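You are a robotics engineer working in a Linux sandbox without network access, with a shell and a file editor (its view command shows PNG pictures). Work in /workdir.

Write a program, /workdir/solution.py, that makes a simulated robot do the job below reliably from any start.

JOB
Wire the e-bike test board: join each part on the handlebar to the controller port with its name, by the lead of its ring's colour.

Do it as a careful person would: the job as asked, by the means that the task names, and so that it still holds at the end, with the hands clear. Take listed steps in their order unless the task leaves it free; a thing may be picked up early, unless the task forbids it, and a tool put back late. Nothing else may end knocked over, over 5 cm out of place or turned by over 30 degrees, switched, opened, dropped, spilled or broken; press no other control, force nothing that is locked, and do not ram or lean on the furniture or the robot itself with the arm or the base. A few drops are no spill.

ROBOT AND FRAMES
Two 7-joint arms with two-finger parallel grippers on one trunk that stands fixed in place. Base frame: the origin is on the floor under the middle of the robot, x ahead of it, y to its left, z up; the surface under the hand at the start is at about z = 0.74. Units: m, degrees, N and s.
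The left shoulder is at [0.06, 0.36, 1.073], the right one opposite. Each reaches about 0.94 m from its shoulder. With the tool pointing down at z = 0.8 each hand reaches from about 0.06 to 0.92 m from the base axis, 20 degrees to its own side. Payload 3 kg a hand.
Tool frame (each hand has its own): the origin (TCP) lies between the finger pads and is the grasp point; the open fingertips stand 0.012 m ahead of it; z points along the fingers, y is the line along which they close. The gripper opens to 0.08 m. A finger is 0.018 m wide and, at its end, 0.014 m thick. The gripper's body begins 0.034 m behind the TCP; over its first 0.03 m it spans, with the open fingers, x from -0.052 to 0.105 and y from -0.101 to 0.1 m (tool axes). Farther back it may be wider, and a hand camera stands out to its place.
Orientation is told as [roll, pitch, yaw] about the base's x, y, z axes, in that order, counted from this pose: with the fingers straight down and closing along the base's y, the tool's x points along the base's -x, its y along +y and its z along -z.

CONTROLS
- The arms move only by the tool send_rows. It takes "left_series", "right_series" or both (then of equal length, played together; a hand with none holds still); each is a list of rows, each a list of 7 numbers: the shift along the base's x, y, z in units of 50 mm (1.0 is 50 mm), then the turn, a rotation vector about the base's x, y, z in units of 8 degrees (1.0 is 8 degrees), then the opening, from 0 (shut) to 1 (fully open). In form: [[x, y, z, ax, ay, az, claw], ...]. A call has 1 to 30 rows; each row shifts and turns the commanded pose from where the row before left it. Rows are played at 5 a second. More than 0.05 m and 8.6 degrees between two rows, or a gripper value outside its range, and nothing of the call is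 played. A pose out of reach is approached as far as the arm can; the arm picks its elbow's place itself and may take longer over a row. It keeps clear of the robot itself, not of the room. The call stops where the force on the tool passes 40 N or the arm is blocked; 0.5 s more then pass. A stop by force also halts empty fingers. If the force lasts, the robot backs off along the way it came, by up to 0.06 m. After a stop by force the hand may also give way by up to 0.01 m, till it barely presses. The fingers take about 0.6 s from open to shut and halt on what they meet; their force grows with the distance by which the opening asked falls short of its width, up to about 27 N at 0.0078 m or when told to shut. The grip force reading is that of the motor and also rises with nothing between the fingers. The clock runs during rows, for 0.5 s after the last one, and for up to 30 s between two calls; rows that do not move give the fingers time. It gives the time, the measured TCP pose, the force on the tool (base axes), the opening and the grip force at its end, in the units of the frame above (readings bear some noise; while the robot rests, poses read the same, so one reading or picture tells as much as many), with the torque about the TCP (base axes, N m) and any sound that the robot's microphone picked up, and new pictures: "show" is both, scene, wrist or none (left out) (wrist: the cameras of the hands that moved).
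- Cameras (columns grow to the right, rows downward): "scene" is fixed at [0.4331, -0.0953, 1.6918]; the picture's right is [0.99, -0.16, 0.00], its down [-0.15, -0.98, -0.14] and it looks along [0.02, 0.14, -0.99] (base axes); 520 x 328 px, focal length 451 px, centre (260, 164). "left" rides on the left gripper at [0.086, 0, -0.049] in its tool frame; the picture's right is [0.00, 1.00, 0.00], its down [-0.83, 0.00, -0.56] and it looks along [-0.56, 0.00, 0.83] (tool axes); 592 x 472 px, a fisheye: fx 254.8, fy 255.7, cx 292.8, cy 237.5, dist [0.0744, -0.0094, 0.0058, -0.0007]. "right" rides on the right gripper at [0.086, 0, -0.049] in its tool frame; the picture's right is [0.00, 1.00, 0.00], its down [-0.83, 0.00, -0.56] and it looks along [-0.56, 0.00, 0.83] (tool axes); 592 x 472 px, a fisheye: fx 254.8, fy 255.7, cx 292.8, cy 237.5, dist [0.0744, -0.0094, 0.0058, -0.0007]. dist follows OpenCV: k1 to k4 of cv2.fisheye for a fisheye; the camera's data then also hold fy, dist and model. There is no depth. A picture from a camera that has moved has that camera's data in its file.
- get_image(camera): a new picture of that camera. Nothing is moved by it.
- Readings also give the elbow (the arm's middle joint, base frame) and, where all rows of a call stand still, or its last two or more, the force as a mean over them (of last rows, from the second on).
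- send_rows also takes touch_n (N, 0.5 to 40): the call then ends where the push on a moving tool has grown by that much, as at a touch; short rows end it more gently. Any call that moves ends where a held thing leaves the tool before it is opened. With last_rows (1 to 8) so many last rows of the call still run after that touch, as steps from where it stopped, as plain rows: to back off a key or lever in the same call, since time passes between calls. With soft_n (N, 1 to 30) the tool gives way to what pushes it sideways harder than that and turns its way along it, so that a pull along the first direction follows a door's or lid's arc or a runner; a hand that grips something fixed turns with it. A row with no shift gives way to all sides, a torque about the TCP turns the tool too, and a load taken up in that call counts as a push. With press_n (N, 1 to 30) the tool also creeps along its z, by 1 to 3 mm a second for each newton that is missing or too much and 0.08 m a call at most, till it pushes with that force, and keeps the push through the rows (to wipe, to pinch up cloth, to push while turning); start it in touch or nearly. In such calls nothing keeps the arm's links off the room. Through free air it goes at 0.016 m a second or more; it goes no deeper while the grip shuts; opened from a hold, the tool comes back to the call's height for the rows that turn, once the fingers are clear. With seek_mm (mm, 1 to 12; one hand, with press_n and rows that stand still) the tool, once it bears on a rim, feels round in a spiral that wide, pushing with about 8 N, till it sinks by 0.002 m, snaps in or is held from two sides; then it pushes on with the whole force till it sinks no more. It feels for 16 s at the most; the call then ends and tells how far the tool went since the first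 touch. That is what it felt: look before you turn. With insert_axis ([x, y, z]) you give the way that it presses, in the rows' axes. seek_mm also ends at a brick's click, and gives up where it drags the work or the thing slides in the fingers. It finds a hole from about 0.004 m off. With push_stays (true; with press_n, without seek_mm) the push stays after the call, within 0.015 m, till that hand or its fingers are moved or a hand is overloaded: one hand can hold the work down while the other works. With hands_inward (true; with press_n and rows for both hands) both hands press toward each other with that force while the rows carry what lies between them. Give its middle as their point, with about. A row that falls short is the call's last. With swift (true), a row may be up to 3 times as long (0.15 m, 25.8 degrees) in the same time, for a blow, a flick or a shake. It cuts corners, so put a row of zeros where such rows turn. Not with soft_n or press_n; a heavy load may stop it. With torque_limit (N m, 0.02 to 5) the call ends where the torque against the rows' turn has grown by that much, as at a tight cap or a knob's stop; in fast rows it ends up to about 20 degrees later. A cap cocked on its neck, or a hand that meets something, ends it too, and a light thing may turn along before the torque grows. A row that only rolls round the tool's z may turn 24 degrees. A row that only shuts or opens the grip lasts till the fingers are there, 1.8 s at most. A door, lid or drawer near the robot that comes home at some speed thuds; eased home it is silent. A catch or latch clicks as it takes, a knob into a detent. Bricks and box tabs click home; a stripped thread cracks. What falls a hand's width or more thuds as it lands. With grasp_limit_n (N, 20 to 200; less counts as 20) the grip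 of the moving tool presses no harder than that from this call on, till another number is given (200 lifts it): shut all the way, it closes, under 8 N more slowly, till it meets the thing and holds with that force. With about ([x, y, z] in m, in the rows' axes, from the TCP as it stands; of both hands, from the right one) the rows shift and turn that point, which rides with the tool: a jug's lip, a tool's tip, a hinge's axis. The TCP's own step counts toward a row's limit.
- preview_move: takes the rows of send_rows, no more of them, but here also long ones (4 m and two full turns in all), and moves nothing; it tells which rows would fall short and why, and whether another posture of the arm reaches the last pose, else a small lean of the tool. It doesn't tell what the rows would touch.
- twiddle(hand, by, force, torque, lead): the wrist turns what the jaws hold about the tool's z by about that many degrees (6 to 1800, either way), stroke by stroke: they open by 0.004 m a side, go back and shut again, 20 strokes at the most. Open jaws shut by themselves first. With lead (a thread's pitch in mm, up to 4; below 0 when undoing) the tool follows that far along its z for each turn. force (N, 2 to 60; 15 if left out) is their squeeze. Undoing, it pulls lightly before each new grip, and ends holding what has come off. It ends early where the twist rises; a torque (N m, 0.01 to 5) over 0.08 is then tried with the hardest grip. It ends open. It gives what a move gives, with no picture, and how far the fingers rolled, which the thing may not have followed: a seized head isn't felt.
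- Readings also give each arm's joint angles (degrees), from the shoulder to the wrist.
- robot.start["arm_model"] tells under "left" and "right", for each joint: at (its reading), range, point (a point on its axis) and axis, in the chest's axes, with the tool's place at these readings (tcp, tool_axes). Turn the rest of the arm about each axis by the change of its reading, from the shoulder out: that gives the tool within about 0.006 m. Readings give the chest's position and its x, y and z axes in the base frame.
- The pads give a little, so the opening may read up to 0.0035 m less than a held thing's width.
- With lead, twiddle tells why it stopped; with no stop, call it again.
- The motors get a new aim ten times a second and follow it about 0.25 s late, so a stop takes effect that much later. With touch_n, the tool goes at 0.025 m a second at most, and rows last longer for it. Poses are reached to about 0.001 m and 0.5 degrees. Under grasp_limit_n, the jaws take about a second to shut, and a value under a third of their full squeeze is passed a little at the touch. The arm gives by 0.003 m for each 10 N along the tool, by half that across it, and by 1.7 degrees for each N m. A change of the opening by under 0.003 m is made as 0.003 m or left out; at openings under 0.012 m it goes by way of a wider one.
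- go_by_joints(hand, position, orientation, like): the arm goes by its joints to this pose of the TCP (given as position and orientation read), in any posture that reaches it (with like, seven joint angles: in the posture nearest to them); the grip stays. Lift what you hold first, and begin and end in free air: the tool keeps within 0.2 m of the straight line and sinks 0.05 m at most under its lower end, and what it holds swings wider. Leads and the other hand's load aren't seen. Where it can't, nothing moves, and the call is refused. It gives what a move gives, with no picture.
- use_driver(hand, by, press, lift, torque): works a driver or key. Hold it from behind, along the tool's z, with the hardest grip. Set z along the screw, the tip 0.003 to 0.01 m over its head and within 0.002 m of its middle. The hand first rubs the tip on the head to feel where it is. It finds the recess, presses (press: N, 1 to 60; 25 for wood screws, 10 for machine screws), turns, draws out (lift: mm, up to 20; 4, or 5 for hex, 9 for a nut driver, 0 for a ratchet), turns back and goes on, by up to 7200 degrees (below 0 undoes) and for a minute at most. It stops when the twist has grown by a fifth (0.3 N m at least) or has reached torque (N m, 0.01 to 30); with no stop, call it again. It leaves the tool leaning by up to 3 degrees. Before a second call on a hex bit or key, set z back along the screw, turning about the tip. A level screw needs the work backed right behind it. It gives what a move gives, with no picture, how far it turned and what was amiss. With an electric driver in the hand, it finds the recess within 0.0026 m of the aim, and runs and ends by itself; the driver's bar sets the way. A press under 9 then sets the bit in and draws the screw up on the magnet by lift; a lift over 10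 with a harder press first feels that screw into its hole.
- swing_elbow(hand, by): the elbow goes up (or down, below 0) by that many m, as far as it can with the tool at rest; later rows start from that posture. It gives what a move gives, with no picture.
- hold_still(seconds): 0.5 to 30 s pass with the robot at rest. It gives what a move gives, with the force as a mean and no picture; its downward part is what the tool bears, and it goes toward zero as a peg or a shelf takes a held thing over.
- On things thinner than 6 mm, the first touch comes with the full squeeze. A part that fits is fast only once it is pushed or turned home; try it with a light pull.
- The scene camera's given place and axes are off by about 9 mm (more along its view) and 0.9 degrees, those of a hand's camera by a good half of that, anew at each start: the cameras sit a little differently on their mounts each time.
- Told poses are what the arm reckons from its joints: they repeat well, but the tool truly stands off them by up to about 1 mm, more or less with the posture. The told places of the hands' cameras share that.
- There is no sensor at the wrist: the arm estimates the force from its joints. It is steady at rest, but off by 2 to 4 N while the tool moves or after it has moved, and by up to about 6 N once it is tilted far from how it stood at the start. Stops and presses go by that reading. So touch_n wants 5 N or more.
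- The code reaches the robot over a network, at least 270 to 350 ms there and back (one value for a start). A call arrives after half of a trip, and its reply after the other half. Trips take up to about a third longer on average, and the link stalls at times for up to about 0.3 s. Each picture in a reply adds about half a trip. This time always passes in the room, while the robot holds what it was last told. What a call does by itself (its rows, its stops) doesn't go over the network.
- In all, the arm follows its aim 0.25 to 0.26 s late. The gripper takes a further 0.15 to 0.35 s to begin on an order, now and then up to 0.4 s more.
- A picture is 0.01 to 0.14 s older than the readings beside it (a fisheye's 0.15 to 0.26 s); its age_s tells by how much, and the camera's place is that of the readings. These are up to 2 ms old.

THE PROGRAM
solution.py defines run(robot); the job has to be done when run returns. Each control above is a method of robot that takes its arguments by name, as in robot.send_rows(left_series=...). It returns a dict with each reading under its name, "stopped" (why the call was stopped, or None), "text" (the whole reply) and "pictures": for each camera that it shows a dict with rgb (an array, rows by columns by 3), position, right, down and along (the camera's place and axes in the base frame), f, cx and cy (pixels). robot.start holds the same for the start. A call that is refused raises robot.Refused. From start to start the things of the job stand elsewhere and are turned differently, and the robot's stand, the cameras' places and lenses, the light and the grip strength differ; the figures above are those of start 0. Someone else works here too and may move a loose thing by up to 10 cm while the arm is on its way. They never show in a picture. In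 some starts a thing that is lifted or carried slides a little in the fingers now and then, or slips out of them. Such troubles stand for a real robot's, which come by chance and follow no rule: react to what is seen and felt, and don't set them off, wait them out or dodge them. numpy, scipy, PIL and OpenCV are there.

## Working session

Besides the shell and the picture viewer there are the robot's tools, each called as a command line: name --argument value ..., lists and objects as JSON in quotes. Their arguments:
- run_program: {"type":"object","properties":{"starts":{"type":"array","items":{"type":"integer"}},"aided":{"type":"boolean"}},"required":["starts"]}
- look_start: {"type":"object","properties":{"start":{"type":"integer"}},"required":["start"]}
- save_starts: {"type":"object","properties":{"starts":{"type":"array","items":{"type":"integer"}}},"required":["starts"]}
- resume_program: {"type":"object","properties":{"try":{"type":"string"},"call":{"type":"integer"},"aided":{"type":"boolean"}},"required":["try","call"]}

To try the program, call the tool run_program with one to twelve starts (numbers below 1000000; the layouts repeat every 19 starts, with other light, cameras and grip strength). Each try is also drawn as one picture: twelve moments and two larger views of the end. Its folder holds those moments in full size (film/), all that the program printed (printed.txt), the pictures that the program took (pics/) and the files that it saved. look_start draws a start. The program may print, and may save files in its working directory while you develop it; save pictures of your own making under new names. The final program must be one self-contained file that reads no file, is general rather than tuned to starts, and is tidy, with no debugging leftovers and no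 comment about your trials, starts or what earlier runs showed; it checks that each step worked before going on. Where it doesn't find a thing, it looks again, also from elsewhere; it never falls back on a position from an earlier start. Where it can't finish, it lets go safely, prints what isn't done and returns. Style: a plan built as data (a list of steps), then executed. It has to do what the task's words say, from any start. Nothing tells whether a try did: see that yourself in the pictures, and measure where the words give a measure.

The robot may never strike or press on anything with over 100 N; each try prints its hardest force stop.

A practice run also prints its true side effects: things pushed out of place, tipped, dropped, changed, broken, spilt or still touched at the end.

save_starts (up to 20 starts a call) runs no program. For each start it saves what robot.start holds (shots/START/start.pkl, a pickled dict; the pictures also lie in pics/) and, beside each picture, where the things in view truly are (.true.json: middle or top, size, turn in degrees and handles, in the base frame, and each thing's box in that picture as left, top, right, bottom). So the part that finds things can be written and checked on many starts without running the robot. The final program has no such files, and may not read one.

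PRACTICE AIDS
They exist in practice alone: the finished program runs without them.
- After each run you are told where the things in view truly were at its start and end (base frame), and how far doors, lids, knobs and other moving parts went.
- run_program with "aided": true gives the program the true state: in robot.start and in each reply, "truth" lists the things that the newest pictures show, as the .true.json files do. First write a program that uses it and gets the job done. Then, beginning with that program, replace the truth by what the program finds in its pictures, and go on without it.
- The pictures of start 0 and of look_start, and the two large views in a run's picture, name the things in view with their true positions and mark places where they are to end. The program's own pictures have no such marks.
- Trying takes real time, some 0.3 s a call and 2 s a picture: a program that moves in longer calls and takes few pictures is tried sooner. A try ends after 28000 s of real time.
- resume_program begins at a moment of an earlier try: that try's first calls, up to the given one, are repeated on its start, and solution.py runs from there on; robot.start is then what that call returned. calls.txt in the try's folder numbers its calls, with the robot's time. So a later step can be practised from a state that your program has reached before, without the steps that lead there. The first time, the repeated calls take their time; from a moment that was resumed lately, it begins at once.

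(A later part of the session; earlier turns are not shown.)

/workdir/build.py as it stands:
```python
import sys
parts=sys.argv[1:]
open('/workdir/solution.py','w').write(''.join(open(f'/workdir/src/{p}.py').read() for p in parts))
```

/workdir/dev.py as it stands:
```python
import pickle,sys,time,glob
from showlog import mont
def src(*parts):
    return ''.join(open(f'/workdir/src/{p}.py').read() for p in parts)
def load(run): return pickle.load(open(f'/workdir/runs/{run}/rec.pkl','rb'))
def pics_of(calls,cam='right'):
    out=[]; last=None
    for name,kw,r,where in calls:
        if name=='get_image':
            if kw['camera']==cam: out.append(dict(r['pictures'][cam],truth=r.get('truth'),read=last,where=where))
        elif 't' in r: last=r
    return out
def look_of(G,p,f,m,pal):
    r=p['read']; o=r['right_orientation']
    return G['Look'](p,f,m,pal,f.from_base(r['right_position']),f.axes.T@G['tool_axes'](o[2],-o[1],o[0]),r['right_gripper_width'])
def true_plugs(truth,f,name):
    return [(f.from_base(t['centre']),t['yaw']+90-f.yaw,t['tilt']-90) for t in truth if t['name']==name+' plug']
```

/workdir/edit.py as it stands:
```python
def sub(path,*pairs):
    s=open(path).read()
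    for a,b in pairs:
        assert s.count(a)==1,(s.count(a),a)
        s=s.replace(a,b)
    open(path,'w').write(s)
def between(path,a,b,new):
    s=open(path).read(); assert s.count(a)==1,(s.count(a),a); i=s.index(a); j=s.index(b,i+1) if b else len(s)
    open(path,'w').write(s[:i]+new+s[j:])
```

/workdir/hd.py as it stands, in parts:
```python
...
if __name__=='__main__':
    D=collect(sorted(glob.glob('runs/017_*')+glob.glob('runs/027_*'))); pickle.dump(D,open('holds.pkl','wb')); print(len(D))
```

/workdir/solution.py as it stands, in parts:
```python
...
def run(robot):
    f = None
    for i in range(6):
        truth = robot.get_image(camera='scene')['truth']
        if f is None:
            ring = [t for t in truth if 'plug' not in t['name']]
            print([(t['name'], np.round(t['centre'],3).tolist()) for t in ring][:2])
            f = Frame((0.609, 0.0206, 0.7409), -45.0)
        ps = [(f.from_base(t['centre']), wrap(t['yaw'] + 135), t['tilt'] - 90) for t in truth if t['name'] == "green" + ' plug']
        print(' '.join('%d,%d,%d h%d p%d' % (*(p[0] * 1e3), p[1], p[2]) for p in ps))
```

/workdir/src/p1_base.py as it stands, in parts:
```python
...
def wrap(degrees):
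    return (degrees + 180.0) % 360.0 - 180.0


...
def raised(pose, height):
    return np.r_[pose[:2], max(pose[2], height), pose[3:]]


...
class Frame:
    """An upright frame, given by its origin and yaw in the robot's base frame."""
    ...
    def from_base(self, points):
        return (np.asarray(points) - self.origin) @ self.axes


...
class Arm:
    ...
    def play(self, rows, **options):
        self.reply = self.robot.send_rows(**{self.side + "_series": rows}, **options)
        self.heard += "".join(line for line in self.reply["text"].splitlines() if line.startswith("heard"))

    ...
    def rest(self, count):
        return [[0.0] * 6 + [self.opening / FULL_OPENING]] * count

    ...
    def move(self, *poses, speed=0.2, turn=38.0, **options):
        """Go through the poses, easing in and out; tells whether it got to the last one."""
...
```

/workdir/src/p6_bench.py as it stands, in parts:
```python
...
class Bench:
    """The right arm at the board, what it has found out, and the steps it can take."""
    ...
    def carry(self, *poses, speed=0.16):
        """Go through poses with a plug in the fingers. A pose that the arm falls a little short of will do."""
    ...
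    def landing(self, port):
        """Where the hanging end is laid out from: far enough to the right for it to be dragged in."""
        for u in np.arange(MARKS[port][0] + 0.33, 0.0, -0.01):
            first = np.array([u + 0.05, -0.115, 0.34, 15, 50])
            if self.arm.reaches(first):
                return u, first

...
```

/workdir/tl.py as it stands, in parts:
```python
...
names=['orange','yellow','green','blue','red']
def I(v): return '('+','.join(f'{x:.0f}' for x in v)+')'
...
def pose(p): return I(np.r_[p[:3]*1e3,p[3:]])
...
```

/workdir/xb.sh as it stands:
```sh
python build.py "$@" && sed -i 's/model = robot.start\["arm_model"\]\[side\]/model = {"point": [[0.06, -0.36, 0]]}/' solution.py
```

resume_program --try "027_start110" --call 123 --aided true

```text
start 110: the program ran to its end; ended at 281 s after 6 calls; force stops 0; side effects: eb green lead b is still touched; picture: runs/029_start110/film.png
truly, at the start (base frame, m): orange lead middle [0.529, -0.148, 0.744]; orange plug middle [0.418, -0.01, 0.746], turned 38.0 degrees; orange plug middle [0.648, -0.28, 0.746], turned -138.0 degrees; yellow lead middle [0.563, 0.007, 0.743]; yellow plug middle [0.432, 0.126, 0.746], turned 45.0 degrees; yellow plug middle [0.681, -0.122, 0.747], turned -145.0 degrees; green lead middle [0.464, -0.073, 0.743]; green plug middle [0.328, 0.039, 0.746], turned 45.0 degrees; green plug middle [0.606, -0.178, 0.746], turned -130.0 degrees; blue lead middle [0.556, -0.116, 0.743]; blue plug middle [0.438, 0.017, 0.746], turned 42.0 degrees; blue plug middle [0.675, -0.248, 0.746], turned -139.0 degrees; red lead middle [0.656, -0.083, 0.743]; red plug middle [0.538, 0.048, 0.747], turned 36.0 degrees; red plug middle [0.782, -0.208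, 0.746], turned -135.0 degrees
truly, at the end (base frame, m): orange lead middle [0.482, 0.046, 0.81]; orange plug middle [0.5, 0.182, 0.835], turned -45.0 degrees; orange plug middle [0.57, 0.039, 0.78], turned -45.0 degrees; yellow lead middle [0.563, 0.007, 0.743]; yellow plug middle [0.432, 0.126, 0.746], turned 45.0 degrees; yellow plug middle [0.681, -0.122, 0.747], turned -145.0 degrees; green lead middle [0.807, -0.358, 0.939]; green plug middle [0.807, -0.36, 0.763], turned 112.0 degrees; green plug middle [0.855, -0.313, 1.094], turned -48.0 degrees; blue lead middle [0.594, -0.075, 0.787]; blue plug middle [0.702, -0.019, 0.834], turned -44.0 degrees; blue plug middle [0.598, 0.011, 0.78], turned -45.0 degrees; red lead middle [0.656, -0.083, 0.743]; red plug middle [0.538, 0.048, 0.747], turned 36.0 degrees; red plug middle [0.782, -0.208, 0.746], turned -135.0 degrees; thirteen-tooth cog middle [1.082, -0.311, 0.761], turned -45.0 degrees
[('orange lead', [0.482, 0.046, 0.81]), ('yellow lead', [0.563, 0.007, 0.743])]
409,-129,22 h-113 p-79 409,-61,353 h87 p34
409,-129,22 h-113 p-79 409,-61,353 h87 p34
409,-129,22 h-113 p-79 409,-61,353 h87 p34
409,-129,22 h-113 p-79 409,-61,353 h87 p34
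409,-129,22 h-113 p-79 409,-61,353 h87 p34
409,-129,22 h-113 p-79 409,-61,353 h87 p34
```

resume_program --try "027_start110" --call 124 --aided true

```text
start 110: the program ran to its end; ended at 287 s after 6 calls; force stops 0; side effects: eb green lead b is still touched; picture: runs/030_start110/film.png
truly, at the start (base frame, m): orange lead middle [0.529, -0.148, 0.744]; orange plug middle [0.418, -0.01, 0.746], turned 38.0 degrees; orange plug middle [0.648, -0.28, 0.746], turned -138.0 degrees; yellow lead middle [0.563, 0.007, 0.743]; yellow plug middle [0.432, 0.126, 0.746], turned 45.0 degrees; yellow plug middle [0.681, -0.122, 0.747], turned -145.0 degrees; green lead middle [0.464, -0.073, 0.743]; green plug middle [0.328, 0.039, 0.746], turned 45.0 degrees; green plug middle [0.606, -0.178, 0.746], turned -130.0 degrees; blue lead middle [0.556, -0.116, 0.743]; blue plug middle [0.438, 0.017, 0.746], turned 42.0 degrees; blue plug middle [0.675, -0.248, 0.746], turned -139.0 degrees; red lead middle [0.656, -0.083, 0.743]; red plug middle [0.538, 0.048, 0.747], turned 36.0 degrees; red plug middle [0.782, -0.208, 0.746], turned -135.0 degrees
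truly, at the end (base frame, m): orange lead middle [0.482, 0.046, 0.81]; orange plug middle [0.5, 0.182, 0.835], turned -45.0 degrees; orange plug middle [0.57, 0.039, 0.78], turned -45.0 degrees; yellow lead middle [0.563, 0.007, 0.743]; yellow plug middle [0.432, 0.126, 0.746], turned 45.0 degrees; yellow plug middle [0.681, -0.122, 0.747], turned -145.0 degrees; green lead middle [0.65, -0.189, 0.821]; green plug middle [0.754, -0.315, 0.751], turned -143.0 degrees; green plug middle [0.585, -0.044, 0.882], turned 5.0 degrees; blue lead middle [0.594, -0.075, 0.787]; blue plug middle [0.702, -0.019, 0.834], turned -44.0 degrees; blue plug middle [0.598, 0.011, 0.78], turned -45.0 degrees; red lead middle [0.656, -0.083, 0.743]; red plug middle [0.538, 0.048, 0.747], turned 36.0 degrees; red plug middle [0.782, -0.208, 0.746], turned -135.0 degrees
[('orange lead', [0.482, 0.046, 0.81]), ('yellow lead', [0.563, 0.007, 0.743])]
339,-134,10 h-8 p-24 28,-62,141 h140 p0
339,-134,10 h-8 p-24 28,-62,141 h140 p0
339,-134,10 h-8 p-24 28,-62,141 h140 p0
339,-134,10 h-8 p-24 28,-62,141 h140 p0
339,-134,10 h-8 p-24 28,-62,141 h140 p0
339,-134,10 h-8 p-24 28,-62,141 h140 p0
```

```bash
cd /workdir; cat > src/x_lay3.py <<'E'

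def note(*a): pass
def run(robot):
    b = Bench(robot); arm = b.arm; f = arm.frame = Frame((0.609, 0.0206, 0.7409), -45.05); arm.opening = 0.0
    ims=[]
    def show():
        r = robot.get_image(camera='scene'); truth = r['truth']; ims.append(r['pictures']['scene']['rgb'])
        ps = [(f.from_base(t['centre']), wrap(t['yaw'] + 135), t['tilt'] - 90) for t in truth if t['name'] == 'green plug']
        ps = [p for p in ps if np.linalg.norm(p[0] - arm.pose[:3]) > 0.03]
        mid = [f.from_base(t['centre']) for t in truth if t['name'] == 'green lead']
        return ' '.join('%d,%d,%d h%d p%d' % (*(p[0] * 1e3), p[1], p[2]) for p in ps) + str(np.round(np.array(mid)*1e3))
    a = arm.pose; print(show())
    p1 = np.array([0.065,-0.055,0.15,90,20]); p2 = np.array([0.065,-0.045,0.088,90,20])
    for t in (0.25,0.5,0.75,1.0):
        b.carry(a+(p1-a)*t); print(arm.pose.round(3), show())
    for t in (0.33,0.66,1.0):
        b.carry(p1+(p2-p1)*t); print(arm.pose.round(3), show())
    ims=[cv2.resize(i[100:328,230:520],None,fx=1.5,fy=1.5) for i in ims]
    cv2.imwrite('steps.png',np.vstack([np.hstack(ims[:4]),np.hstack(ims[4:8])])[:,:,::-1])
E
sh xb.sh p1_base p2_board p3_read p4_leads p5_grasp p6_bench x_lay3
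```

```text
(no output)
```

resume_program --try "027_start110" --call 124 --aided true

```text
start 110: the program ran to its end; ended at 299 s after 15 calls; force stops 0; side effects: eb green lead b is still touched; picture: runs/031_start110/film.png
truly, at the start (base frame, m): orange lead middle [0.529, -0.148, 0.744]; orange plug middle [0.418, -0.01, 0.746], turned 38.0 degrees; orange plug middle [0.648, -0.28, 0.746], turned -138.0 degrees; yellow lead middle [0.563, 0.007, 0.743]; yellow plug middle [0.432, 0.126, 0.746], turned 45.0 degrees; yellow plug middle [0.681, -0.122, 0.747], turned -145.0 degrees; green lead middle [0.464, -0.073, 0.743]; green plug middle [0.328, 0.039, 0.746], turned 45.0 degrees; green plug middle [0.606, -0.178, 0.746], turned -130.0 degrees; blue lead middle [0.556, -0.116, 0.743]; blue plug middle [0.438, 0.017, 0.746], turned 42.0 degrees; blue plug middle [0.675, -0.248, 0.746], turned -139.0 degrees; red lead middle [0.656, -0.083, 0.743]; red plug middle [0.538, 0.048, 0.747], turned 36.0 degrees; red plug middle [0.782, -0.208, 0.746], turned -135.0 degrees
truly, at the end (base frame, m): orange lead middle [0.482, 0.046, 0.81]; orange plug middle [0.5, 0.182, 0.835], turned -45.0 degrees; orange plug middle [0.57, 0.039, 0.78], turned -45.0 degrees; yellow lead middle [0.563, 0.007, 0.743]; yellow plug middle [0.432, 0.126, 0.746], turned 45.0 degrees; yellow plug middle [0.681, -0.122, 0.747], turned -145.0 degrees; green lead middle [0.612, -0.18, 0.768]; green plug middle [0.725, -0.296, 0.747], turned -126.0 degrees; green plug middle [0.626, -0.052, 0.82], turned -45.0 degrees; blue lead middle [0.594, -0.075, 0.787]; blue plug middle [0.702, -0.019, 0.834], turned -44.0 degrees; blue plug middle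 [0.598, 0.011, 0.78], turned -45.0 degrees; red lead middle [0.656, -0.083, 0.743]; red plug middle [0.538, 0.048, 0.747], turned 36.0 degrees; red plug middle [0.782, -0.208, 0.746], turned -135.0 degrees
339,-134,10 h-8 p-24[[ 177. -119.   80.]]
[ 4.0000e-02 -6.3000e-02  1.5000e-01  1.2755e+02  1.9900e+01] 339,-135,10 h-9 p-24[[ 177. -123.   79.]]
[ 4.8000e-02 -6.0000e-02  1.5000e-01  1.1475e+02  1.9800e+01] 319,-138,6 h3 p0[[ 161. -131.   64.]]
[ 5.7000e-02 -5.7000e-02  1.5000e-01  1.0225e+02  1.9900e+01] 318,-139,6 h5 p0[[ 159. -133.   64.]]
[ 6.400e-02 -5.500e-02  1.500e-01  8.985e+01  1.990e+01] 306,-142,6 h8 p0[[ 150. -138.   62.]]
[ 6.400e-02 -5.200e-02  1.290e-01  8.985e+01  1.990e+01] 306,-142,6 h8 p0[[ 147. -140.   50.]]
[ 6.400e-02 -4.800e-02  1.090e-01  8.985e+01  1.990e+01] 306,-142,6 h8 p0[[ 146. -140.   38.]]
[ 6.400e-02 -4.500e-02  8.800e-02  8.985e+01  1.990e+01] 306,-141,6 h9 p0[[ 144. -140.   27.]]
```

```bash
cd /workdir; ls runs/031_start110
```

```text
calls.txt
film
film.png
pics
printed.txt
solution.py
steps.png
```

View /workdir/runs/031_start110/steps.png

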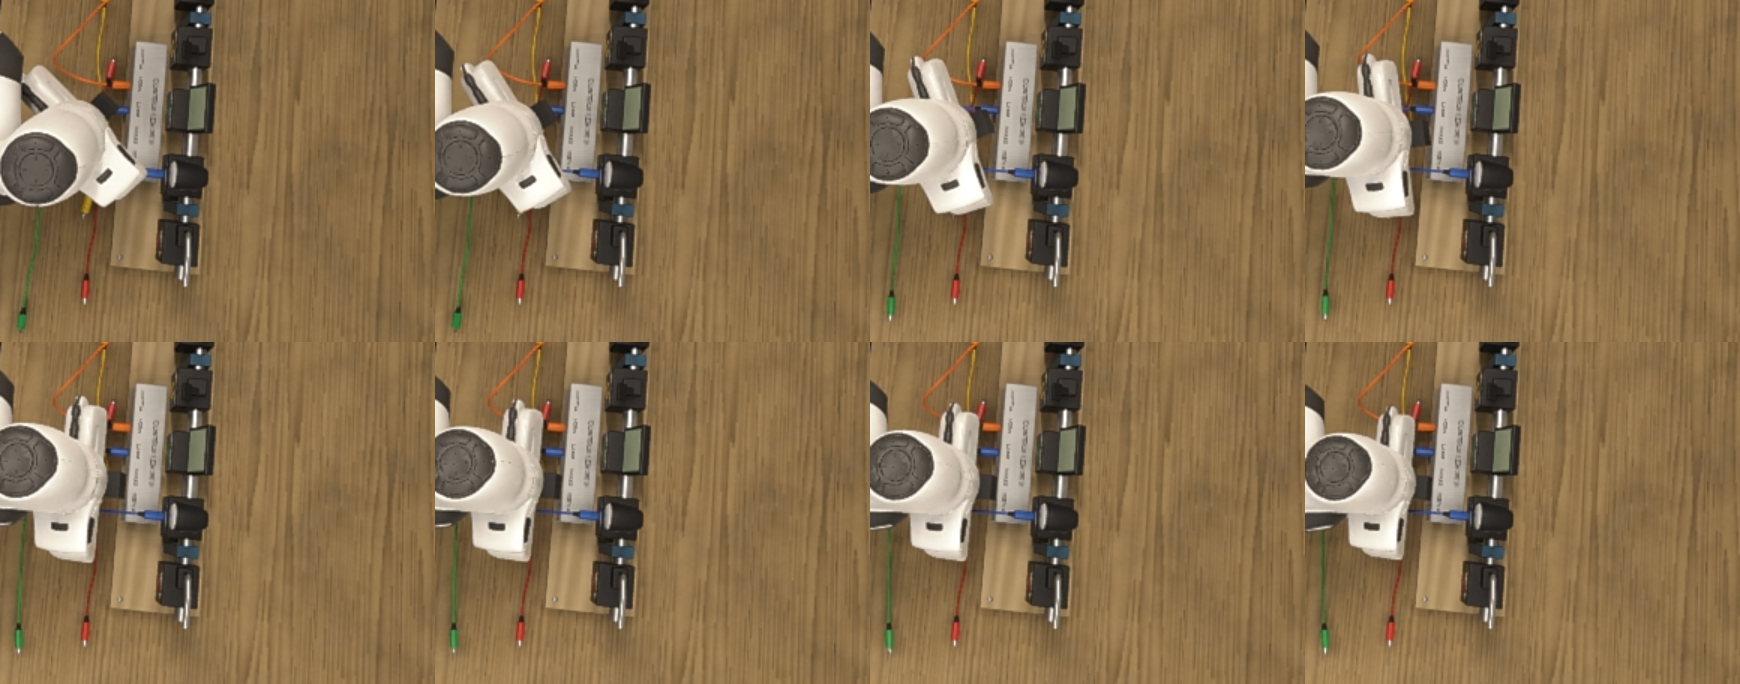

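```bash
cd /workdir; cat > src/x_lay3.py <<'E'

def note(*a): pass
def run(robot):
    b = Bench(robot); arm = b.arm; f = arm.frame = Frame((0.609, 0.0206, 0.7409), -45.05); arm.opening = 0.0
    def show():
        r = robot.get_image(camera='scene'); truth = r['truth']
        ps = [(f.from_base(t['centre']), wrap(t['yaw'] + 135), t['tilt'] - 90) for t in truth if t['name'] == 'green plug']
        ps = [p for p in ps if np.linalg.norm(p[0] - arm.pose[:3]) > 0.03]
        return ' '.join('%d,%d,%d h%d p%d' % (*(p[0] * 1e3), p[1], p[2]) for p in ps)
    u, end = b.landing(4); up = 0.08
    def lay(stop, z=0.15, h=140):
        b.carry((up, -0.05, 0.2, 90, 20), (up + 0.06, -0.05, 0.40, 70, 50), (up + 0.1, -0.1, 0.345, 15, 50), end)
        b.carry(raised(end, 0.372), speed=0.03)
        b.carry((u + 0.035, -0.085, 0.366, 50, 50), (u, -0.07, 0.358, 90, 50), speed=0.04)
        b.carry((u - 0.11, -0.06, 0.34, 120, 45), (u - 0.22, -0.065, 0.27, h, 30), (u - 0.31, -0.065, 0.18, h, 20),
                (stop, -0.065, z, h, 20), speed=0.11)
        return show()
    def down(col):
        b.carry((col, -0.055, 0.15, 90, 20), (col, -0.045, 0.088, 90, 20)); return show()
    print(down(0.065))
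    for col in (0.065, 0.06, 0.05, 0.025, 0.065, 0.06, 0.05, 0.025):
        print('old', col, lay(0.032), '|', down(col))
    for col in (0.065, 0.06, 0.05, 0.025):
        a = lay(col - 0.048)
        arm.move((col - 0.01, -0.065, 0.125, 135, 20), (col, -0.055, 0.115, 90, 20), (col, -0.045, 0.088, 90, 20), speed=0.1, turn=25)
        print('new', col, a, '|', show())
E
sh xb.sh p1_base p2_board p3_read p4_leads p5_grasp p6_bench x_lay3
```

```text
(no output)
```

resume_program --try "027_start110" --call 124 --aided true

```text
start 110: the program ran to its end; ended at 558 s after 89 calls; force stops 0; side effects: eb green lead b is still touched; picture: runs/032_start110/film.png
truly, at the start (base frame, m): orange lead middle [0.529, -0.148, 0.744]; orange plug middle [0.418, -0.01, 0.746], turned 38.0 degrees; orange plug middle [0.648, -0.28, 0.746], turned -138.0 degrees; yellow lead middle [0.563, 0.007, 0.743]; yellow plug middle [0.432, 0.126, 0.746], turned 45.0 degrees; yellow plug middle [0.681, -0.122, 0.747], turned -145.0 degrees; green lead middle [0.464, -0.073, 0.743]; green plug middle [0.328, 0.039, 0.746], turned 45.0 degrees; green plug middle [0.606, -0.178, 0.746], turned -130.0 degrees; blue lead middle [0.556, -0.116, 0.743]; blue plug middle [0.438, 0.017, 0.746], turned 42.0 degrees; blue plug middle [0.675, -0.248, 0.746], turned -139.0 degrees; red lead middle [0.656, -0.083, 0.743]; red plug middle [0.538, 0.048, 0.747], turned 36.0 degrees; red plug middle [0.782, -0.208, 0.746], turned -135.0 degrees
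truly, at the end (base frame, m): orange lead middle [0.482, 0.046, 0.81]; orange plug middle [0.5, 0.182, 0.835], turned -45.0 degrees; orange plug middle [0.57, 0.039, 0.78], turned -45.0 degrees; yellow lead middle [0.563, 0.007, 0.743]; yellow plug middle [0.432, 0.126, 0.746], turned 45.0 degrees; yellow plug middle [0.681, -0.122, 0.747], turned -145.0 degrees; green lead middle [0.608, -0.16, 0.758]; green plug middle [0.727, -0.279, 0.747], turned -124.0 degrees; green plug middle [0.596, -0.028, 0.815], turned -46.0 degrees; blue lead middle [0.594, -0.074, 0.786]; blue plug middle [0.702, -0.019, 0.834], turned -44.0 degrees; blue plug middle [0.598, 0.011, 0.78], turned -45.0 degrees; red lead middle [0.656, -0.083, 0.743]; red plug middle [0.538, 0.048, 0.747], turned 36.0 degrees; red plug middle [0.782, -0.208, 0.746], turned -135.0 degrees
328,-152,6 h6 p0
old 0.065 329,-121,6 h5 p0 | 313,-127,6 h15 p0
old 0.06 330,-121,6 h5 p0 | 314,-127,6 h12 p0
old 0.05 332,-124,6 h4 p0 | 303,-130,6 h11 p0
old 0.025 332,-127,6 h4 p0 | 281,-137,6 h10 p0
old 0.065 333,-116,6 h6 p0 | 319,-122,6 h14 p0
old 0.06 334,-125,6 h5 p0 | 318,-130,6 h12 p0
old 0.05 327,-120,6 h10 p0 | 304,-127,6 h14 p0
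old 0.025 332,-120,6 h5 p0 | 281,-130,6 h11 p0
new 0.065 318,-125,6 h4 p0 | 333,-125,6 h13 p0
new 0.06 313,-124,6 h4 p0 | 330,-124,6 h15 p0
new 0.05 306,-126,6 h4 p0 | 322,-126,6 h13 p0
new 0.025 280,-126,6 h3 p0 | 295,-128,6 h11 p0
```

```bash
cd /workdir; sh xb.sh p1_base x_see; sed -i 's/range(6)/range(3)/' solution.py
```

```text
(no output)
```

resume_program --try "027_start110" --call 125 --aided true

```text
start 110: the program ran to its end; ended at 288 s after 3 calls; force stops 0; side effects: eb green lead b is still touched; picture: runs/033_start110/film.png
truly, at the start (base frame, m): orange lead middle [0.529, -0.148, 0.744]; orange plug middle [0.418, -0.01, 0.746], turned 38.0 degrees; orange plug middle [0.648, -0.28, 0.746], turned -138.0 degrees; yellow lead middle [0.563, 0.007, 0.743]; yellow plug middle [0.432, 0.126, 0.746], turned 45.0 degrees; yellow plug middle [0.681, -0.122, 0.747], turned -145.0 degrees; green lead middle [0.464, -0.073, 0.743]; green plug middle [0.328, 0.039, 0.746], turned 45.0 degrees; green plug middle [0.606, -0.178, 0.746], turned -130.0 degrees; blue lead middle [0.556, -0.116, 0.743]; blue plug middle [0.438, 0.017, 0.746], turned 42.0 degrees; blue plug middle [0.675, -0.248, 0.746], turned -139.0 degrees; red lead middle [0.656, -0.083, 0.743]; red plug middle [0.538, 0.048, 0.747], turned 36.0 degrees; red plug middle [0.782, -0.208, 0.746], turned -135.0 degrees
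truly, at the end (base frame, m): orange lead middle [0.482, 0.046, 0.81]; orange plug middle [0.5, 0.182, 0.835], turned -45.0 degrees; orange plug middle [0.57, 0.039, 0.78], turned -45.0 degrees; yellow lead middle [0.563, 0.007, 0.743]; yellow plug middle [0.432, 0.126, 0.746], turned 45.0 degrees; yellow plug middle [0.681, -0.122, 0.747], turned -145.0 degrees; green lead middle [0.624, -0.184, 0.765]; green plug middle [0.736, -0.306, 0.747], turned -130.0 degrees; green plug middle [0.627, -0.054, 0.82], turned -45.0 degrees; blue lead middle [0.594, -0.075, 0.787]; blue plug middle [0.702, -0.019, 0.834], turned -44.0 degrees; blue plug middle [0.598, 0.011, 0.78], turned -45.0 degrees; red lead middle [0.656, -0.083, 0.743]; red plug middle [0.538, 0.048, 0.747], turned 36.0 degrees; red plug middle [0.782, -0.208, 0.746], turned -135.0 degrees
[('orange lead', [0.482, 0.046, 0.81]), ('yellow lead', [0.563, 0.007, 0.743])]
320,-141,6 h5 p0 65,-40,79 h90 p6
320,-141,6 h5 p0 65,-40,79 h90 p6
320,-141,6 h5 p0 65,-40,79 h90 p6
```

resume_program --try "027_start110" --call 127 --aided true

```text
start 110: the program ran to its end; ended at 291 s after 3 calls; force stops 0; side effects: eb green lead b is still touched; eb blue lead is still touched; picture: runs/034_start110/film.png
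truly, at the start (base frame, m): orange lead middle [0.529, -0.148, 0.744]; orange plug middle [0.418, -0.01, 0.746], turned 38.0 degrees; orange plug middle [0.648, -0.28, 0.746], turned -138.0 degrees; yellow lead middle [0.563, 0.007, 0.743]; yellow plug middle [0.432, 0.126, 0.746], turned 45.0 degrees; yellow plug middle [0.681, -0.122, 0.747], turned -145.0 degrees; green lead middle [0.464, -0.073, 0.743]; green plug middle [0.328, 0.039, 0.746], turned 45.0 degrees; green plug middle [0.606, -0.178, 0.746], turned -130.0 degrees; blue lead middle [0.556, -0.116, 0.743]; blue plug middle [0.438, 0.017, 0.746], turned 42.0 degrees; blue plug middle [0.675, -0.248, 0.746], turned -139.0 degrees; red lead middle [0.656, -0.083, 0.743]; red plug middle [0.538, 0.048, 0.747], turned 36.0 degrees; red plug middle [0.782, -0.208, 0.746], turned -135.0 degrees
truly, at the end (base frame, m): orange lead middle [0.482, 0.046, 0.81]; orange plug middle [0.5, 0.182, 0.835], turned -45.0 degrees; orange plug middle [0.57, 0.039, 0.78], turned -45.0 degrees; yellow lead middle [0.563, 0.007, 0.743]; yellow plug middle [0.432, 0.126, 0.746], turned 45.0 degrees; yellow plug middle [0.681, -0.122, 0.747], turned -145.0 degrees; green lead middle [0.526, -0.166, 0.725]; green plug middle [0.483, -0.212, 0.583], turned 116.0 degrees; green plug middle [0.638, -0.064, 0.78], turned -45.0 degrees; blue lead middle [0.605, -0.074, 0.775]; blue plug middle [0.702, -0.019, 0.834], turned -44.0 degrees; blue plug middle [0.598, 0.011, 0.78], turned -45.0 degrees; red lead middle [0.656, -0.083, 0.743]; red plug middle [0.538, 0.048, 0.747], turned 36.0 degrees; red plug middle [0.782, -0.208, 0.746], turned -135.0 degrees
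[('orange lead', [0.482, 0.046, 0.81]), ('yellow lead', [0.563, 0.007, 0.743])]
47,-259,-154 h-110 p-83 80,-39,39 h90 p0
93,-252,-155 h-106 p-78 80,-39,39 h90 p0
45,-257,-154 h-114 p-83 80,-39,39 h90 p0
```

```bash
cd /workdir; ls runs/027_start110/film runs/027_start110/pics | head -30; python - <<'E'
from tl import *
st,calls,notes=load('027_start110')
for i in range(119,128):
    r=calls[i][2]; print(i,calls[i][0],r.get('t'), [l for l in r['text'].split('\n') if not l.startswith(('left','right','chest'))][:6])
E
```

```text
runs/027_start110/film:
00_0s.png
01_22s.png
02_71s.png
03_95s.png
04_127s.png
05_185s.png
06_241s.png
07_345s.png
08_434s.png
09_543s.png
10_750s.png
11_819s.png

runs/027_start110/pics:
000_left.json
000_left.png
000_right.json
000_right.png
000_scene.json
000_scene.png
002_scene.json
002_scene.png
004_right.json
004_right.png
007_right.json
007_right.png
009_right.json
009_right.png
011_right.json
119 send_rows 267.7 ['t: 267.7']
120 send_rows 272.2 ['t: 272.2']
121 send_rows 274.6 ['t: 274.6']
122 send_rows 277.9 ['t: 277.9']
123 send_rows 283.3 ['t: 283.3']
124 send_rows 286.4 ['t: 286.4']
125 send_rows 288.7 ['t: 288.7']
126 get_image None ['taken']
127 send_rows 290.8 ['t: 290.8']
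```

```bash
cd /workdir; cat > src/x_lay3.py <<'E'

def note(*a): pass
def run(robot):
    b = Bench(robot); arm = b.arm; f = arm.frame = Frame((0.609, 0.0206, 0.7409), -45.05); arm.opening = 0.0
    def show(truth):
        ps = [(f.from_base(t['centre']), wrap(t['yaw'] + 135), t['tilt'] - 90) for t in truth if t['name'] == 'green plug']
        mid = [f.from_base(t['centre']) for t in truth if t['name'] == 'green lead']
        return ' '.join('%d,%d,%d h%d p%d' % (*(p[0] * 1e3), p[1], p[2]) for p in ps) + str(np.round(np.array(mid)*1e3))
    a = arm.pose
    way = [(0,0,-0.008),(0,0,-0.008),(0,0,-0.007),(0.008,0,0),(0.008,0,0),(0,0,-0.006),(0,0,-0.006),(0,0,-0.005),(0,0,0),(0,0,0)]
    ims = []
    for w in way:
        arm.play([list(f.axes @ np.array(w) / 0.05) + [0,0,0,0]], show='scene')
        print((arm.pose[:3]*1e3).round(), show(arm.reply['truth']))
E
sh xb.sh p1_base p2_board p3_read p4_leads p5_grasp p6_bench x_lay3
```

```text
(no output)
```

resume_program --try "027_start110" --call 125 --aided true

```text
start 110: the program ran to its end; ended at 299 s after 10 calls; force stops 0; side effects: eb green lead b is still touched; eb blue lead is still touched; picture: runs/035_start110/film.png
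truly, at the start (base frame, m): orange lead middle [0.529, -0.148, 0.744]; orange plug middle [0.418, -0.01, 0.746], turned 38.0 degrees; orange plug middle [0.648, -0.28, 0.746], turned -138.0 degrees; yellow lead middle [0.563, 0.007, 0.743]; yellow plug middle [0.432, 0.126, 0.746], turned 45.0 degrees; yellow plug middle [0.681, -0.122, 0.747], turned -145.0 degrees; green lead middle [0.464, -0.073, 0.743]; green plug middle [0.328, 0.039, 0.746], turned 45.0 degrees; green plug middle [0.606, -0.178, 0.746], turned -130.0 degrees; blue lead middle [0.556, -0.116, 0.743]; blue plug middle [0.438, 0.017, 0.746], turned 42.0 degrees; blue plug middle [0.675, -0.248, 0.746], turned -139.0 degrees; red lead middle [0.656, -0.083, 0.743]; red plug middle [0.538, 0.048, 0.747], turned 36.0 degrees; red plug middle [0.782, -0.208, 0.746], turned -135.0 degrees
truly, at the end (base frame, m): orange lead middle [0.482, 0.046, 0.81]; orange plug middle [0.5, 0.182, 0.835], turned -45.0 degrees; orange plug middle [0.57, 0.039, 0.78], turned -45.0 degrees; yellow lead middle [0.563, 0.007, 0.743]; yellow plug middle [0.432, 0.126, 0.746], turned 45.0 degrees; yellow plug middle [0.681, -0.122, 0.747], turned -145.0 degrees; green lead middle [0.526, -0.166, 0.725]; green plug middle [0.477, -0.21, 0.584], turned 117.0 degrees; green plug middle [0.639, -0.065, 0.78], turned -45.0 degrees; blue lead middle [0.606, -0.074, 0.775]; blue plug middle [0.702, -0.019, 0.834], turned -44.0 degrees; blue plug middle [0.598, 0.011, 0.78], turned -45.0 degrees; red lead middle [0.656, -0.083, 0.743]; red plug middle [0.538, 0.048, 0.747], turned 36.0 degrees; red plug middle [0.782, -0.208, 0.746], turned -135.0 degrees
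[ 66. -45.  80.] 89,-254,-147 h-106 p-81 65,-39,71 h90 p0[[  72. -188.   -2.]]
[ 66. -45.  72.] 38,-255,-146 h-108 p-77 65,-39,63 h90 p0[[  65. -189.   -4.]]
[ 66. -45.  65.] 101,-251,-150 h-98 p-77 66,-39,56 h90 p0[[  74. -188.   -8.]]
[ 73. -45.  65.] 49,-254,-151 h-110 p-82 73,-39,56 h90 p0[[  68. -189.   -8.]]
[ 81. -45.  65.] 84,-252,-152 h-107 p-83 80,-39,55 h90 p0[[  76. -188.   -9.]]
[ 82. -44.  59.] 60,-252,-154 h-111 p-88 81,-39,50 h90 p0[[  72. -189.  -11.]]
[ 82. -45.  53.] 72,-256,-155 h-107 p-87 81,-39,44 h90 p0[[  74. -190.  -13.]]
[ 81. -45.  48.] 69,-255,-156 h-108 p-88 81,-39,39 h90 p0[[  73. -191.  -16.]]
[ 81. -45.  48.] 69,-256,-156 h-108 p-88 81,-39,39 h90 p0[[  73. -191.  -16.]]
[ 81. -45.  48.] 69,-256,-156 h-108 p-88 81,-39,39 h90 p0[[  73. -191.  -16.]]
```

```bash
cd /workdir; python - <<'E'
from edit import *
sub('src/x_lay3.py',("way = [(0,0,-0.008),(0,0,-0.008),(0,0,-0.007),(0.008,0,0),(0.008,0,0),(0,0,-0.006),(0,0,-0.006),(0,0,-0.005),(0,0,0),(0,0,0)]","way = [(0,0,0)]*2+[(0,0,-0.001)]*9"),
("        print((arm.pose[:3]*1e3).round(), show(arm.reply['truth']))","        print((arm.pose[:3]*1e3).round(), np.round(np.array(arm.reply['right_ft_force'])@f.axes,1), show(arm.reply['truth']))"),
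("    ims = []","    robot.get_image(camera='right')"))
E
sh xb.sh p1_base p2_board p3_read p4_leads p5_grasp p6_bench x_lay3
```

```text
(no output)
```

resume_program --try "027_start110" --call 125 --aided true

```text
start 110: the program ran to its end; ended at 300 s after 12 calls; force stops 0; side effects: eb green lead b is still touched; picture: runs/036_start110/film.png
truly, at the start (base frame, m): orange lead middle [0.529, -0.148, 0.744]; orange plug middle [0.418, -0.01, 0.746], turned 38.0 degrees; orange plug middle [0.648, -0.28, 0.746], turned -138.0 degrees; yellow lead middle [0.563, 0.007, 0.743]; yellow plug middle [0.432, 0.126, 0.746], turned 45.0 degrees; yellow plug middle [0.681, -0.122, 0.747], turned -145.0 degrees; green lead middle [0.464, -0.073, 0.743]; green plug middle [0.328, 0.039, 0.746], turned 45.0 degrees; green plug middle [0.606, -0.178, 0.746], turned -130.0 degrees; blue lead middle [0.556, -0.116, 0.743]; blue plug middle [0.438, 0.017, 0.746], turned 42.0 degrees; blue plug middle [0.675, -0.248, 0.746], turned -139.0 degrees; red lead middle [0.656, -0.083, 0.743]; red plug middle [0.538, 0.048, 0.747], turned 36.0 degrees; red plug middle [0.782, -0.208, 0.746], turned -135.0 degrees
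truly, at the end (base frame, m): orange lead middle [0.482, 0.046, 0.81]; orange plug middle [0.5, 0.182, 0.835], turned -45.0 degrees; orange plug middle [0.57, 0.039, 0.78], turned -45.0 degrees; yellow lead middle [0.563, 0.007, 0.743]; yellow plug middle [0.432, 0.126, 0.746], turned 45.0 degrees; yellow plug middle [0.681, -0.122, 0.747], turned -145.0 degrees; green lead middle [0.526, -0.162, 0.74]; green plug middle [0.484, -0.211, 0.592], turned 124.0 degrees; green plug middle [0.627, -0.054, 0.811], turned -45.0 degrees; blue lead middle [0.594, -0.075, 0.787]; blue plug middle [0.702, -0.019, 0.834], turned -44.0 degrees; blue plug middle [0.598, 0.011, 0.78], turned -45.0 degrees; red lead middle [0.656, -0.083, 0.743]; red plug middle [0.538, 0.048, 0.747], turned 36.0 degrees; red plug middle [0.782, -0.208, 0.746], turned -135.0 degrees
[ 65. -45.  88.] [0.4 0.6 1.5] 28,-256,-136 h-113 p-71 65,-39,78 h90 p0[[  64. -187.    4.]]
[ 65. -45.  88.] [0.4 0.4 1.4] 101,-250,-143 h-97 p-78 65,-39,78 h90 p0[[  75. -186.    2.]]
[ 65. -45.  87.] [-0.4  1.1  1. ] 71,-252,-145 h-105 p-88 65,-39,77 h90 p0[[  70. -187.    2.]]
[ 66. -45.  85.] [0.1 0.8 1.3] 74,-252,-145 h-102 p-88 65,-39,76 h90 p0[[  71. -187.    2.]]
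[ 66. -45.  84.] [1.1 1.3 1.9] 75,-252,-145 h-101 p-87 65,-39,75 h90 p0[[  71. -187.    2.]]
[ 65. -45.  85.] [1.1 1.1 2. ] 75,-252,-145 h-101 p-88 65,-39,75 h90 p0[[  71. -186.    2.]]
[ 65. -46.  84.] [1.2 0.5 1.9] 75,-252,-146 h-101 p-88 65,-39,74 h90 p0[[  71. -188.    1.]]
[ 66. -45.  82.] [1.1 0.8 1.6] 75,-252,-146 h-101 p-88 65,-39,73 h90 p0[[  71. -188.    1.]]
[ 66. -46.  81.] [-0.5  1.1  1.4] 75,-252,-147 h-101 p-88 65,-39,72 h90 p0[[  71. -188.    0.]]
[ 66. -45.  80.] [0.1 0.4 1.8] 74,-252,-147 h-101 p-88 65,-39,71 h90 p0[[  71. -188.   -1.]]
[ 66. -45.  79.] [0.8 1.1 1.7] 74,-252,-148 h-101 p-88 65,-39,70 h90 p0[[  71. -188.   -1.]]
```

```bash
cd /workdir; ls runs/036_start110/pics runs/033_start110/pics runs/036_start110/film | head -60; python - <<'E'
import cv2,glob,numpy as np
a=cv2.imread(sorted(glob.glob('runs/033_start110/pics/*scene.png'))[-1]); 
fs=sorted(glob.glob('runs/036_start110/pics/*right.png')); print(fs)
b=cv2.imread(fs[-1])[::-1,::-1]
c=cv2.imread(sorted(glob.glob('runs/033_start110/film/*.png'))[-1]); print(c.shape)
a=cv2.resize(a[60:328,130:420],None,fx=472/268,fy=472/268)
c=cv2.resize(c,None,fx=472/c.shape[0],fy=472/c.shape[0])
cv2.imwrite('v/m.png',np.hstack([a,b,c]))
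E
```

```text
runs/033_start110/pics:
157_scene.json
157_scene.png
158_scene.json
158_scene.png
159_scene.json
159_scene.png

runs/036_start110/film:
00_268s.png
01_283s.png
02_288s.png
03_290s.png
04_292s.png
05_293s.png
06_294s.png
07_295s.png
08_296s.png
09_299s.png
10_300s.png
11_300s.png

runs/036_start110/pics:
157_right.json
157_right.png
158_scene.json
158_scene.png
159_scene.json
159_scene.png
160_scene.json
160_scene.png
161_scene.json
161_scene.png
162_scene.json
162_scene.png
163_scene.json
163_scene.png
164_scene.json
164_scene.png
165_scene.json
165_scene.png
166_scene.json
166_scene.png
167_scene.json
167_scene.png
168_scene.json
168_scene.png
['runs/036_start110/pics/157_right.png']
(400, 640, 3)
```

View /workdir/v/m.png

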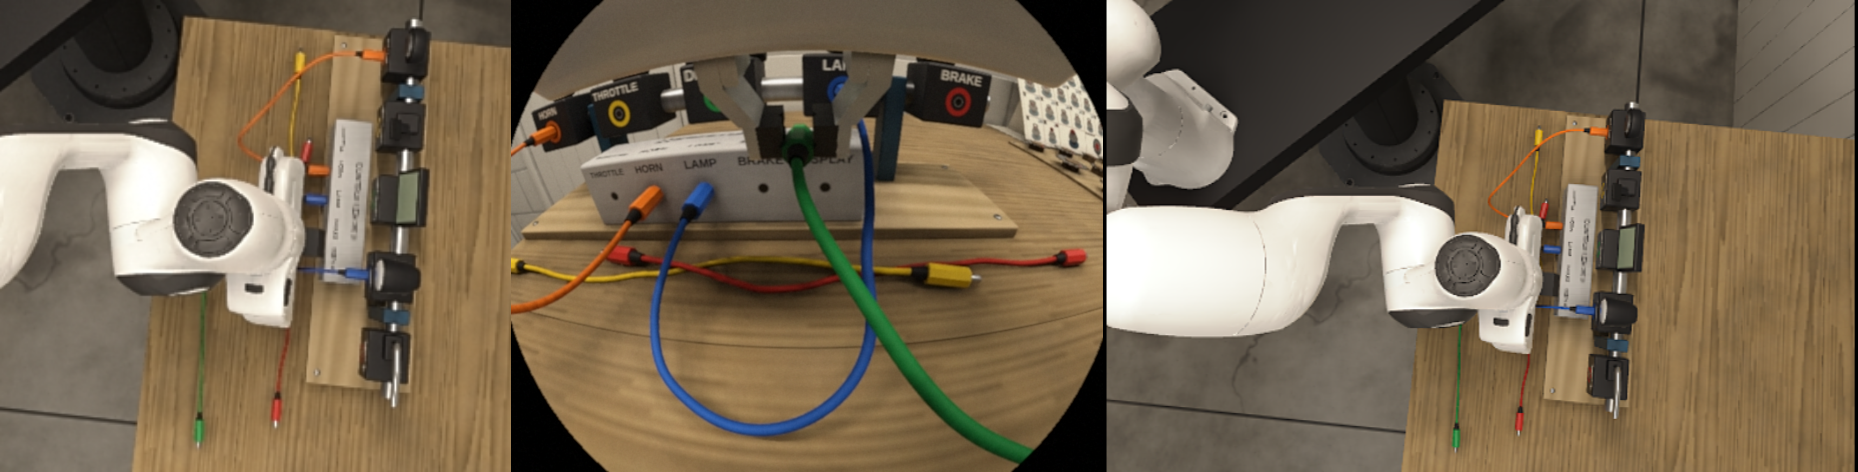

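```bash
cd /workdir; cat > st4.py <<'E'
from tl import *
import glob
for run in sorted(glob.glob('runs/027_*')):
    run=run.replace('runs/','')
    st,calls,notes=load(run)
    fr=[n for n in notes if n[1]=='scene']; f=Frame(*fr[-1][3]); lead=None; first=True; out=[]
    for n in notes:
        i,k=n[:2]
        if k=='step': lead=n[2][2]; first=True; sock=n[2][1][0] if n[2][1] else None
        if k=='column': col=n[3]
        if k=='hold' and first and sock<5:
            first=False
            h,p,q=n[2:5]; c=calls[i-1][2]
            ts=sorted(true_plugs(c['truth'],f,names[lead]),key=lambda t:np.linalg.norm(t[0]-p[:3]))
            out.append(f"s{sock} c{col*1e3:.0f} p{ts[0][2]:.0f} "+(I(np.r_[(ts[1][0]-ts[0][0]*(1,0,0))*1e3,wrap(ts[1][1]),ts[1][2]]) if len(ts)>1 else '-'))
    print(run[9:],' | '.join(out))
E
python st4.py
```

```text
102 s4 c0 p1 (259,-164,7,4,0) | s2 c-20 p-3 (229,-123,7,27,0) | s1 c0 p1 (250,-125,7,16,0) | s0 c0 p5 (251,-121,7,19,0) | s3 c-60 p2 (196,-135,7,36,0)
105 s0 c0 p1 (236,-127,7,16,0) | s2 c0 p0 (247,-115,8,19,-6) | s4 c-15 p1 (234,-150,7,23,0) | s1 c5 p1 (246,-127,7,18,0) | s3 c30 p1 (251,-119,7,26,0)
106 s4 c0 p0 (247,-125,7,16,0) | s1 c0 p1 (246,-137,7,6,0) | s2 c-20 p0 (237,-132,7,-152,0) | s3 c-55 p0 (-68,-251,-151,-107,-82) | s3 c-50 p3 (213,-130,7,31,0) | s4 c-10 p1 (168,-18,7,-123,-2) | s0 c0 p0 (294,-129,14,2,-33) | s3 c35 p1 (276,-206,7,-30,0)
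107 s0 c0 p1 (246,-131,6,15,0) | s4 c0 p2 (249,-123,6,12,0) | s1 c5 p0 (249,-137,6,14,0) | s3 c40 p0 (271,-176,6,-2,0) | s2 c-20 p1 (231,-128,6,25,0)
108 s1 c0 p3 (250,-115,7,2,0) | s4 c0 p3 (250,-120,7,15,0) | s2 c-20 p4 (233,-139,7,23,0) | s0 c0 p1 (245,-120,7,22,0) | s3 c-55 p0 (200,-141,7,35,0)
109 s4 c0 p0 (248,-122,7,13,0) | s1 c0 p2 (261,-165,7,1,0) | s2 c-20 p1 (242,-155,7,14,0) | s0 c0 p0 (240,-131,7,18,0) | s1 c0 p0 (-147,34,95,92,0) | s0 c0 p0 (244,-135,7,5,0) | s3 c-45 p1 (210,-128,7,34,0)
110 s2 c0 p1 (245,-132,6,16,0) | s1 c0 p1 (255,-141,6,12,0) | s4 c-15 p0 (-20,-256,-157,-114,-88) | s4 c-10 p1 (242,-145,6,14,0) | s0 c0 p8 (250,-154,6,16,0) | s3 c-60 p4 (200,-135,6,38,0)
111 s4 c0 p0 (263,-155,6,3,0) | s1 c0 p3 (259,-167,6,3,0) | s2 c-20 p8 (229,-123,6,9,0) | s1 c0 p2 (233,-74,6,56,0) | s0 c0 p0 (244,-129,6,19,0) | s3 c-55 p2 (204,-131,6,37,0) | s3 c-55 p1 (206,-133,6,37,0) | s3 c-55 p2 (-57,-252,-143,-44,-59) | s3 c-50 p3 (-45,-243,-151,-31,-63)
112 s4 c0 p0 (243,-121,7,11,-2) | s1 c0 p2 (249,-109,7,-160,0) | s2 c-25 p0 (228,-131,7,26,0) | s3 c-60 p0 (197,-142,7,35,0) | s0 c0 p0 (248,-127,7,19,0)
113 s4 c0 p3 (241,-130,7,17,0) | s1 c0 p3 (257,-119,9,1,-9) | s2 c-20 p7 (236,-126,7,26,0) | s0 c0 p3 (250,-127,7,16,0) | s3 c-60 p5 (223,-127,7,40,0)
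98 s4 c0 p3 (251,-123,7,7,0) | s1 c0 p2 (249,-128,7,18,0) | s2 c-20 p0 (-47,-260,-150,-104,-79) | s2 c-15 p1 (237,-130,7,24,0) | s0 c0 p0 (257,-117,7,19,-2) | s3 c-55 p0 (177,-139,7,31,0)
99 s4 c0 p1 (247,-121,7,12,0) | s1 c0 p1 (250,-126,7,10,-4) | s2 c0 p1 (274,-148,8,0,-5) | s0 c0 p0 (257,-133,10,-7,-16) | s4 c-15 p-1 (65,-261,-142,-28,-73) | s4 c-5 p0 (83,-249,-141,-32,-79) | s3 c0 p1 (248,-125,7,23,0) | s4 c-10 p-1 (233,-104,7,-29,-2)
```

```bash
cd /workdir; cat > src/x_lay3.py <<'E'

def note(*a): pass
def run(robot):
    b = Bench(robot); arm = b.arm; f = arm.frame = Frame((0.609, 0.0206, 0.7409), -45.05); arm.opening = 0.0
    def show():
        r = robot.get_image(camera='scene'); truth = r['truth']
        ps = [(f.from_base(t['centre']), wrap(t['yaw'] + 135), t['tilt'] - 90) for t in truth if t['name'] == 'green plug']
        ps.sort(key=lambda p: np.linalg.norm(p[0] - arm.pose[:3]))
        return 'P%d ' % ps[0][2] + ' '.join('%d,%d,%d h%d p%d' % (*(p[0] * 1e3), p[1], p[2]) for p in ps[1:])
    u, end = b.landing(4); up = 0.08
    def lay(stop, z=0.15, h=140):
        b.carry((up, -0.05, 0.2, 90, 20), (up + 0.06, -0.05, 0.40, 70, 50), (up + 0.1, -0.1, 0.345, 15, 50), end)
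        b.carry(raised(end, 0.372), speed=0.03)
        b.carry((u + 0.035, -0.085, 0.366, 50, 50), (u, -0.07, 0.358, 90, 50), speed=0.04)
        b.carry((u - 0.11, -0.06, 0.34, 120, 45), (u - 0.22, -0.065, 0.27, h, 30), (u - 0.31, -0.065, 0.18, h, 20),
                (stop, -0.065, z, h, 20), speed=0.11)
        return show()
    def down(col):
        b.carry((col, -0.055, 0.15, 90, 20), (col, -0.045, 0.088, 90, 20)); return show()
    def last(col):
        b.carry((col, -0.045, 0.065, 90, 20), (0.081, -0.045, 0.065, 90, 20), (0.081, -0.045, 0.048, 90, 20), speed=0.06); a = show()
        arm.play(arm.rest(3)); return a + ' | ' + show()
    print(down(0.065), '|', last(0.065))
    for col in (0.065, 0.06, 0.05, 0.025, 0.065, 0.06, 0.05, 0.025, 0.08, 0.08):
        print('old', col, lay(0.032), '|', down(col), '|', last(col))
E
sh xb.sh p1_base p2_board p3_read p4_leads p5_grasp p6_bench x_lay3
```

```text
(no output)
```

resume_program --try "027_start110" --call 124 --aided true

```text
start 110: the program crashed; ended at 517 s after 97 calls; force stops 0; side effects: none; picture: runs/037_start110/film.png
truly, at the start (base frame, m): orange lead middle [0.529, -0.148, 0.744]; orange plug middle [0.418, -0.01, 0.746], turned 38.0 degrees; orange plug middle [0.648, -0.28, 0.746], turned -138.0 degrees; yellow lead middle [0.563, 0.007, 0.743]; yellow plug middle [0.432, 0.126, 0.746], turned 45.0 degrees; yellow plug middle [0.681, -0.122, 0.747], turned -145.0 degrees; green lead middle [0.464, -0.073, 0.743]; green plug middle [0.328, 0.039, 0.746], turned 45.0 degrees; green plug middle [0.606, -0.178, 0.746], turned -130.0 degrees; blue lead middle [0.556, -0.116, 0.743]; blue plug middle [0.438, 0.017, 0.746], turned 42.0 degrees; blue plug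 middle [0.675, -0.248, 0.746], turned -139.0 degrees; red lead middle [0.656, -0.083, 0.743]; red plug middle [0.538, 0.048, 0.747], turned 36.0 degrees; red plug middle [0.782, -0.208, 0.746], turned -135.0 degrees
truly, at the end (base frame, m): orange lead middle [0.482, 0.046, 0.81]; orange plug middle [0.5, 0.182, 0.835], turned -45.0 degrees; orange plug middle [0.57, 0.039, 0.78], turned -45.0 degrees; yellow lead middle [0.563, 0.007, 0.743]; yellow plug middle [0.432, 0.126, 0.747], turned 45.0 degrees; yellow plug middle [0.686, -0.119, 0.747], turned -142.0 degrees; green lead middle [0.608, -0.215, 0.744]; green plug middle [0.597, -0.117, 0.747], turned -42.0 degrees; green plug middle [0.735, -0.173, 0.75], turned -37.0 degrees; blue lead middle [0.597, -0.075, 0.784]; blue plug middle [0.702, -0.02, 0.835], turned -44.0 degrees; blue plug middle [0.598, 0.011, 0.78], turned -45.0 degrees; red lead middle [0.656, -0.083, 0.743]; red plug middle [0.538, 0.048, 0.747], turned 37.0 degrees; red plug middle [0.786, -0.205, 0.747], turned -130.0 degrees
P0 263,-249,-70 h-45 p-60 | P0 31,-257,-152 h-116 p-78 | P0 59,-255,-156 h-112 p-88
old 0.065 P2 340,-129,10 h-10 p-24 | P2 312,-138,6 h9 p0 | P2 315,-135,6 h21 p0 | P2 315,-135,6 h21 p0
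old 0.06 P9 331,-123,6 h2 p0 | P9 311,-130,6 h10 p0 | P9 315,-127,6 h24 p0 | P9 315,-127,6 h24 p0
old 0.05 P9 325,-121,6 h5 p0 | P9 303,-128,6 h9 p0 | P9 310,-126,6 h29 p0 | P9 310,-126,6 h29 p0
old 0.025 P9 332,-124,6 h2 p0 | P9 279,-135,6 h9 p0 | P9 290,-133,6 h36 p0 | P9 290,-133,6 h36 p0
old 0.065 P9 327,-123,6 h5 p0 | P9 320,-128,6 h10 p0 | P9 323,-125,6 h22 p0 | P9 323,-125,6 h22 p0
old 0.06 P14 332,-120,6 h2 p0 | P16 315,-126,6 h9 p0 | P16 319,-123,6 h25 p0 | P16 319,-123,6 h25 p0
old 0.05 P20 333,-123,6 h0 p0 | P22 309,-129,6 h7 p0 | P22 315,-126,6 h27 p0 | P22 315,-126,6 h27 p0
old 0.025 P23 334,-117,6 h2 p0 | P22 287,-126,6 h7 p0 | P22 295,-123,6 h36 p0 | P22 295,-123,6 h36 p0
Traceback (most recent call last):
  File "solution.py", line 1300, in run
    print('old', col, lay(0.032), '|', down(col), '|', last(col))
                      ~~~^^^^^^^
  File "solution.py", line 1287, in lay
    b.carry((up, -0.05, 0.2, 90, 20), (up + 0.06, -0.05, 0.40, 70, 50), (up + 0.1, -0.1, 0.345, 15, 50), end)
    ~~~~~~~^^^^^^^^^^^^^^^^^^^^^^^^^^^^^^^^^^^^^^^^^^^^^^^^^^^^^^^^^^^^^^^^^^^^^^^^^^^^^^^^^^^^^^^^^^^^^^^^^^
  File "solution.py", line 877, in carry
    raise Trouble("the plug slipped out of the fingers")
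<run_path>.Trouble: the plug slipped out of the fingers
```

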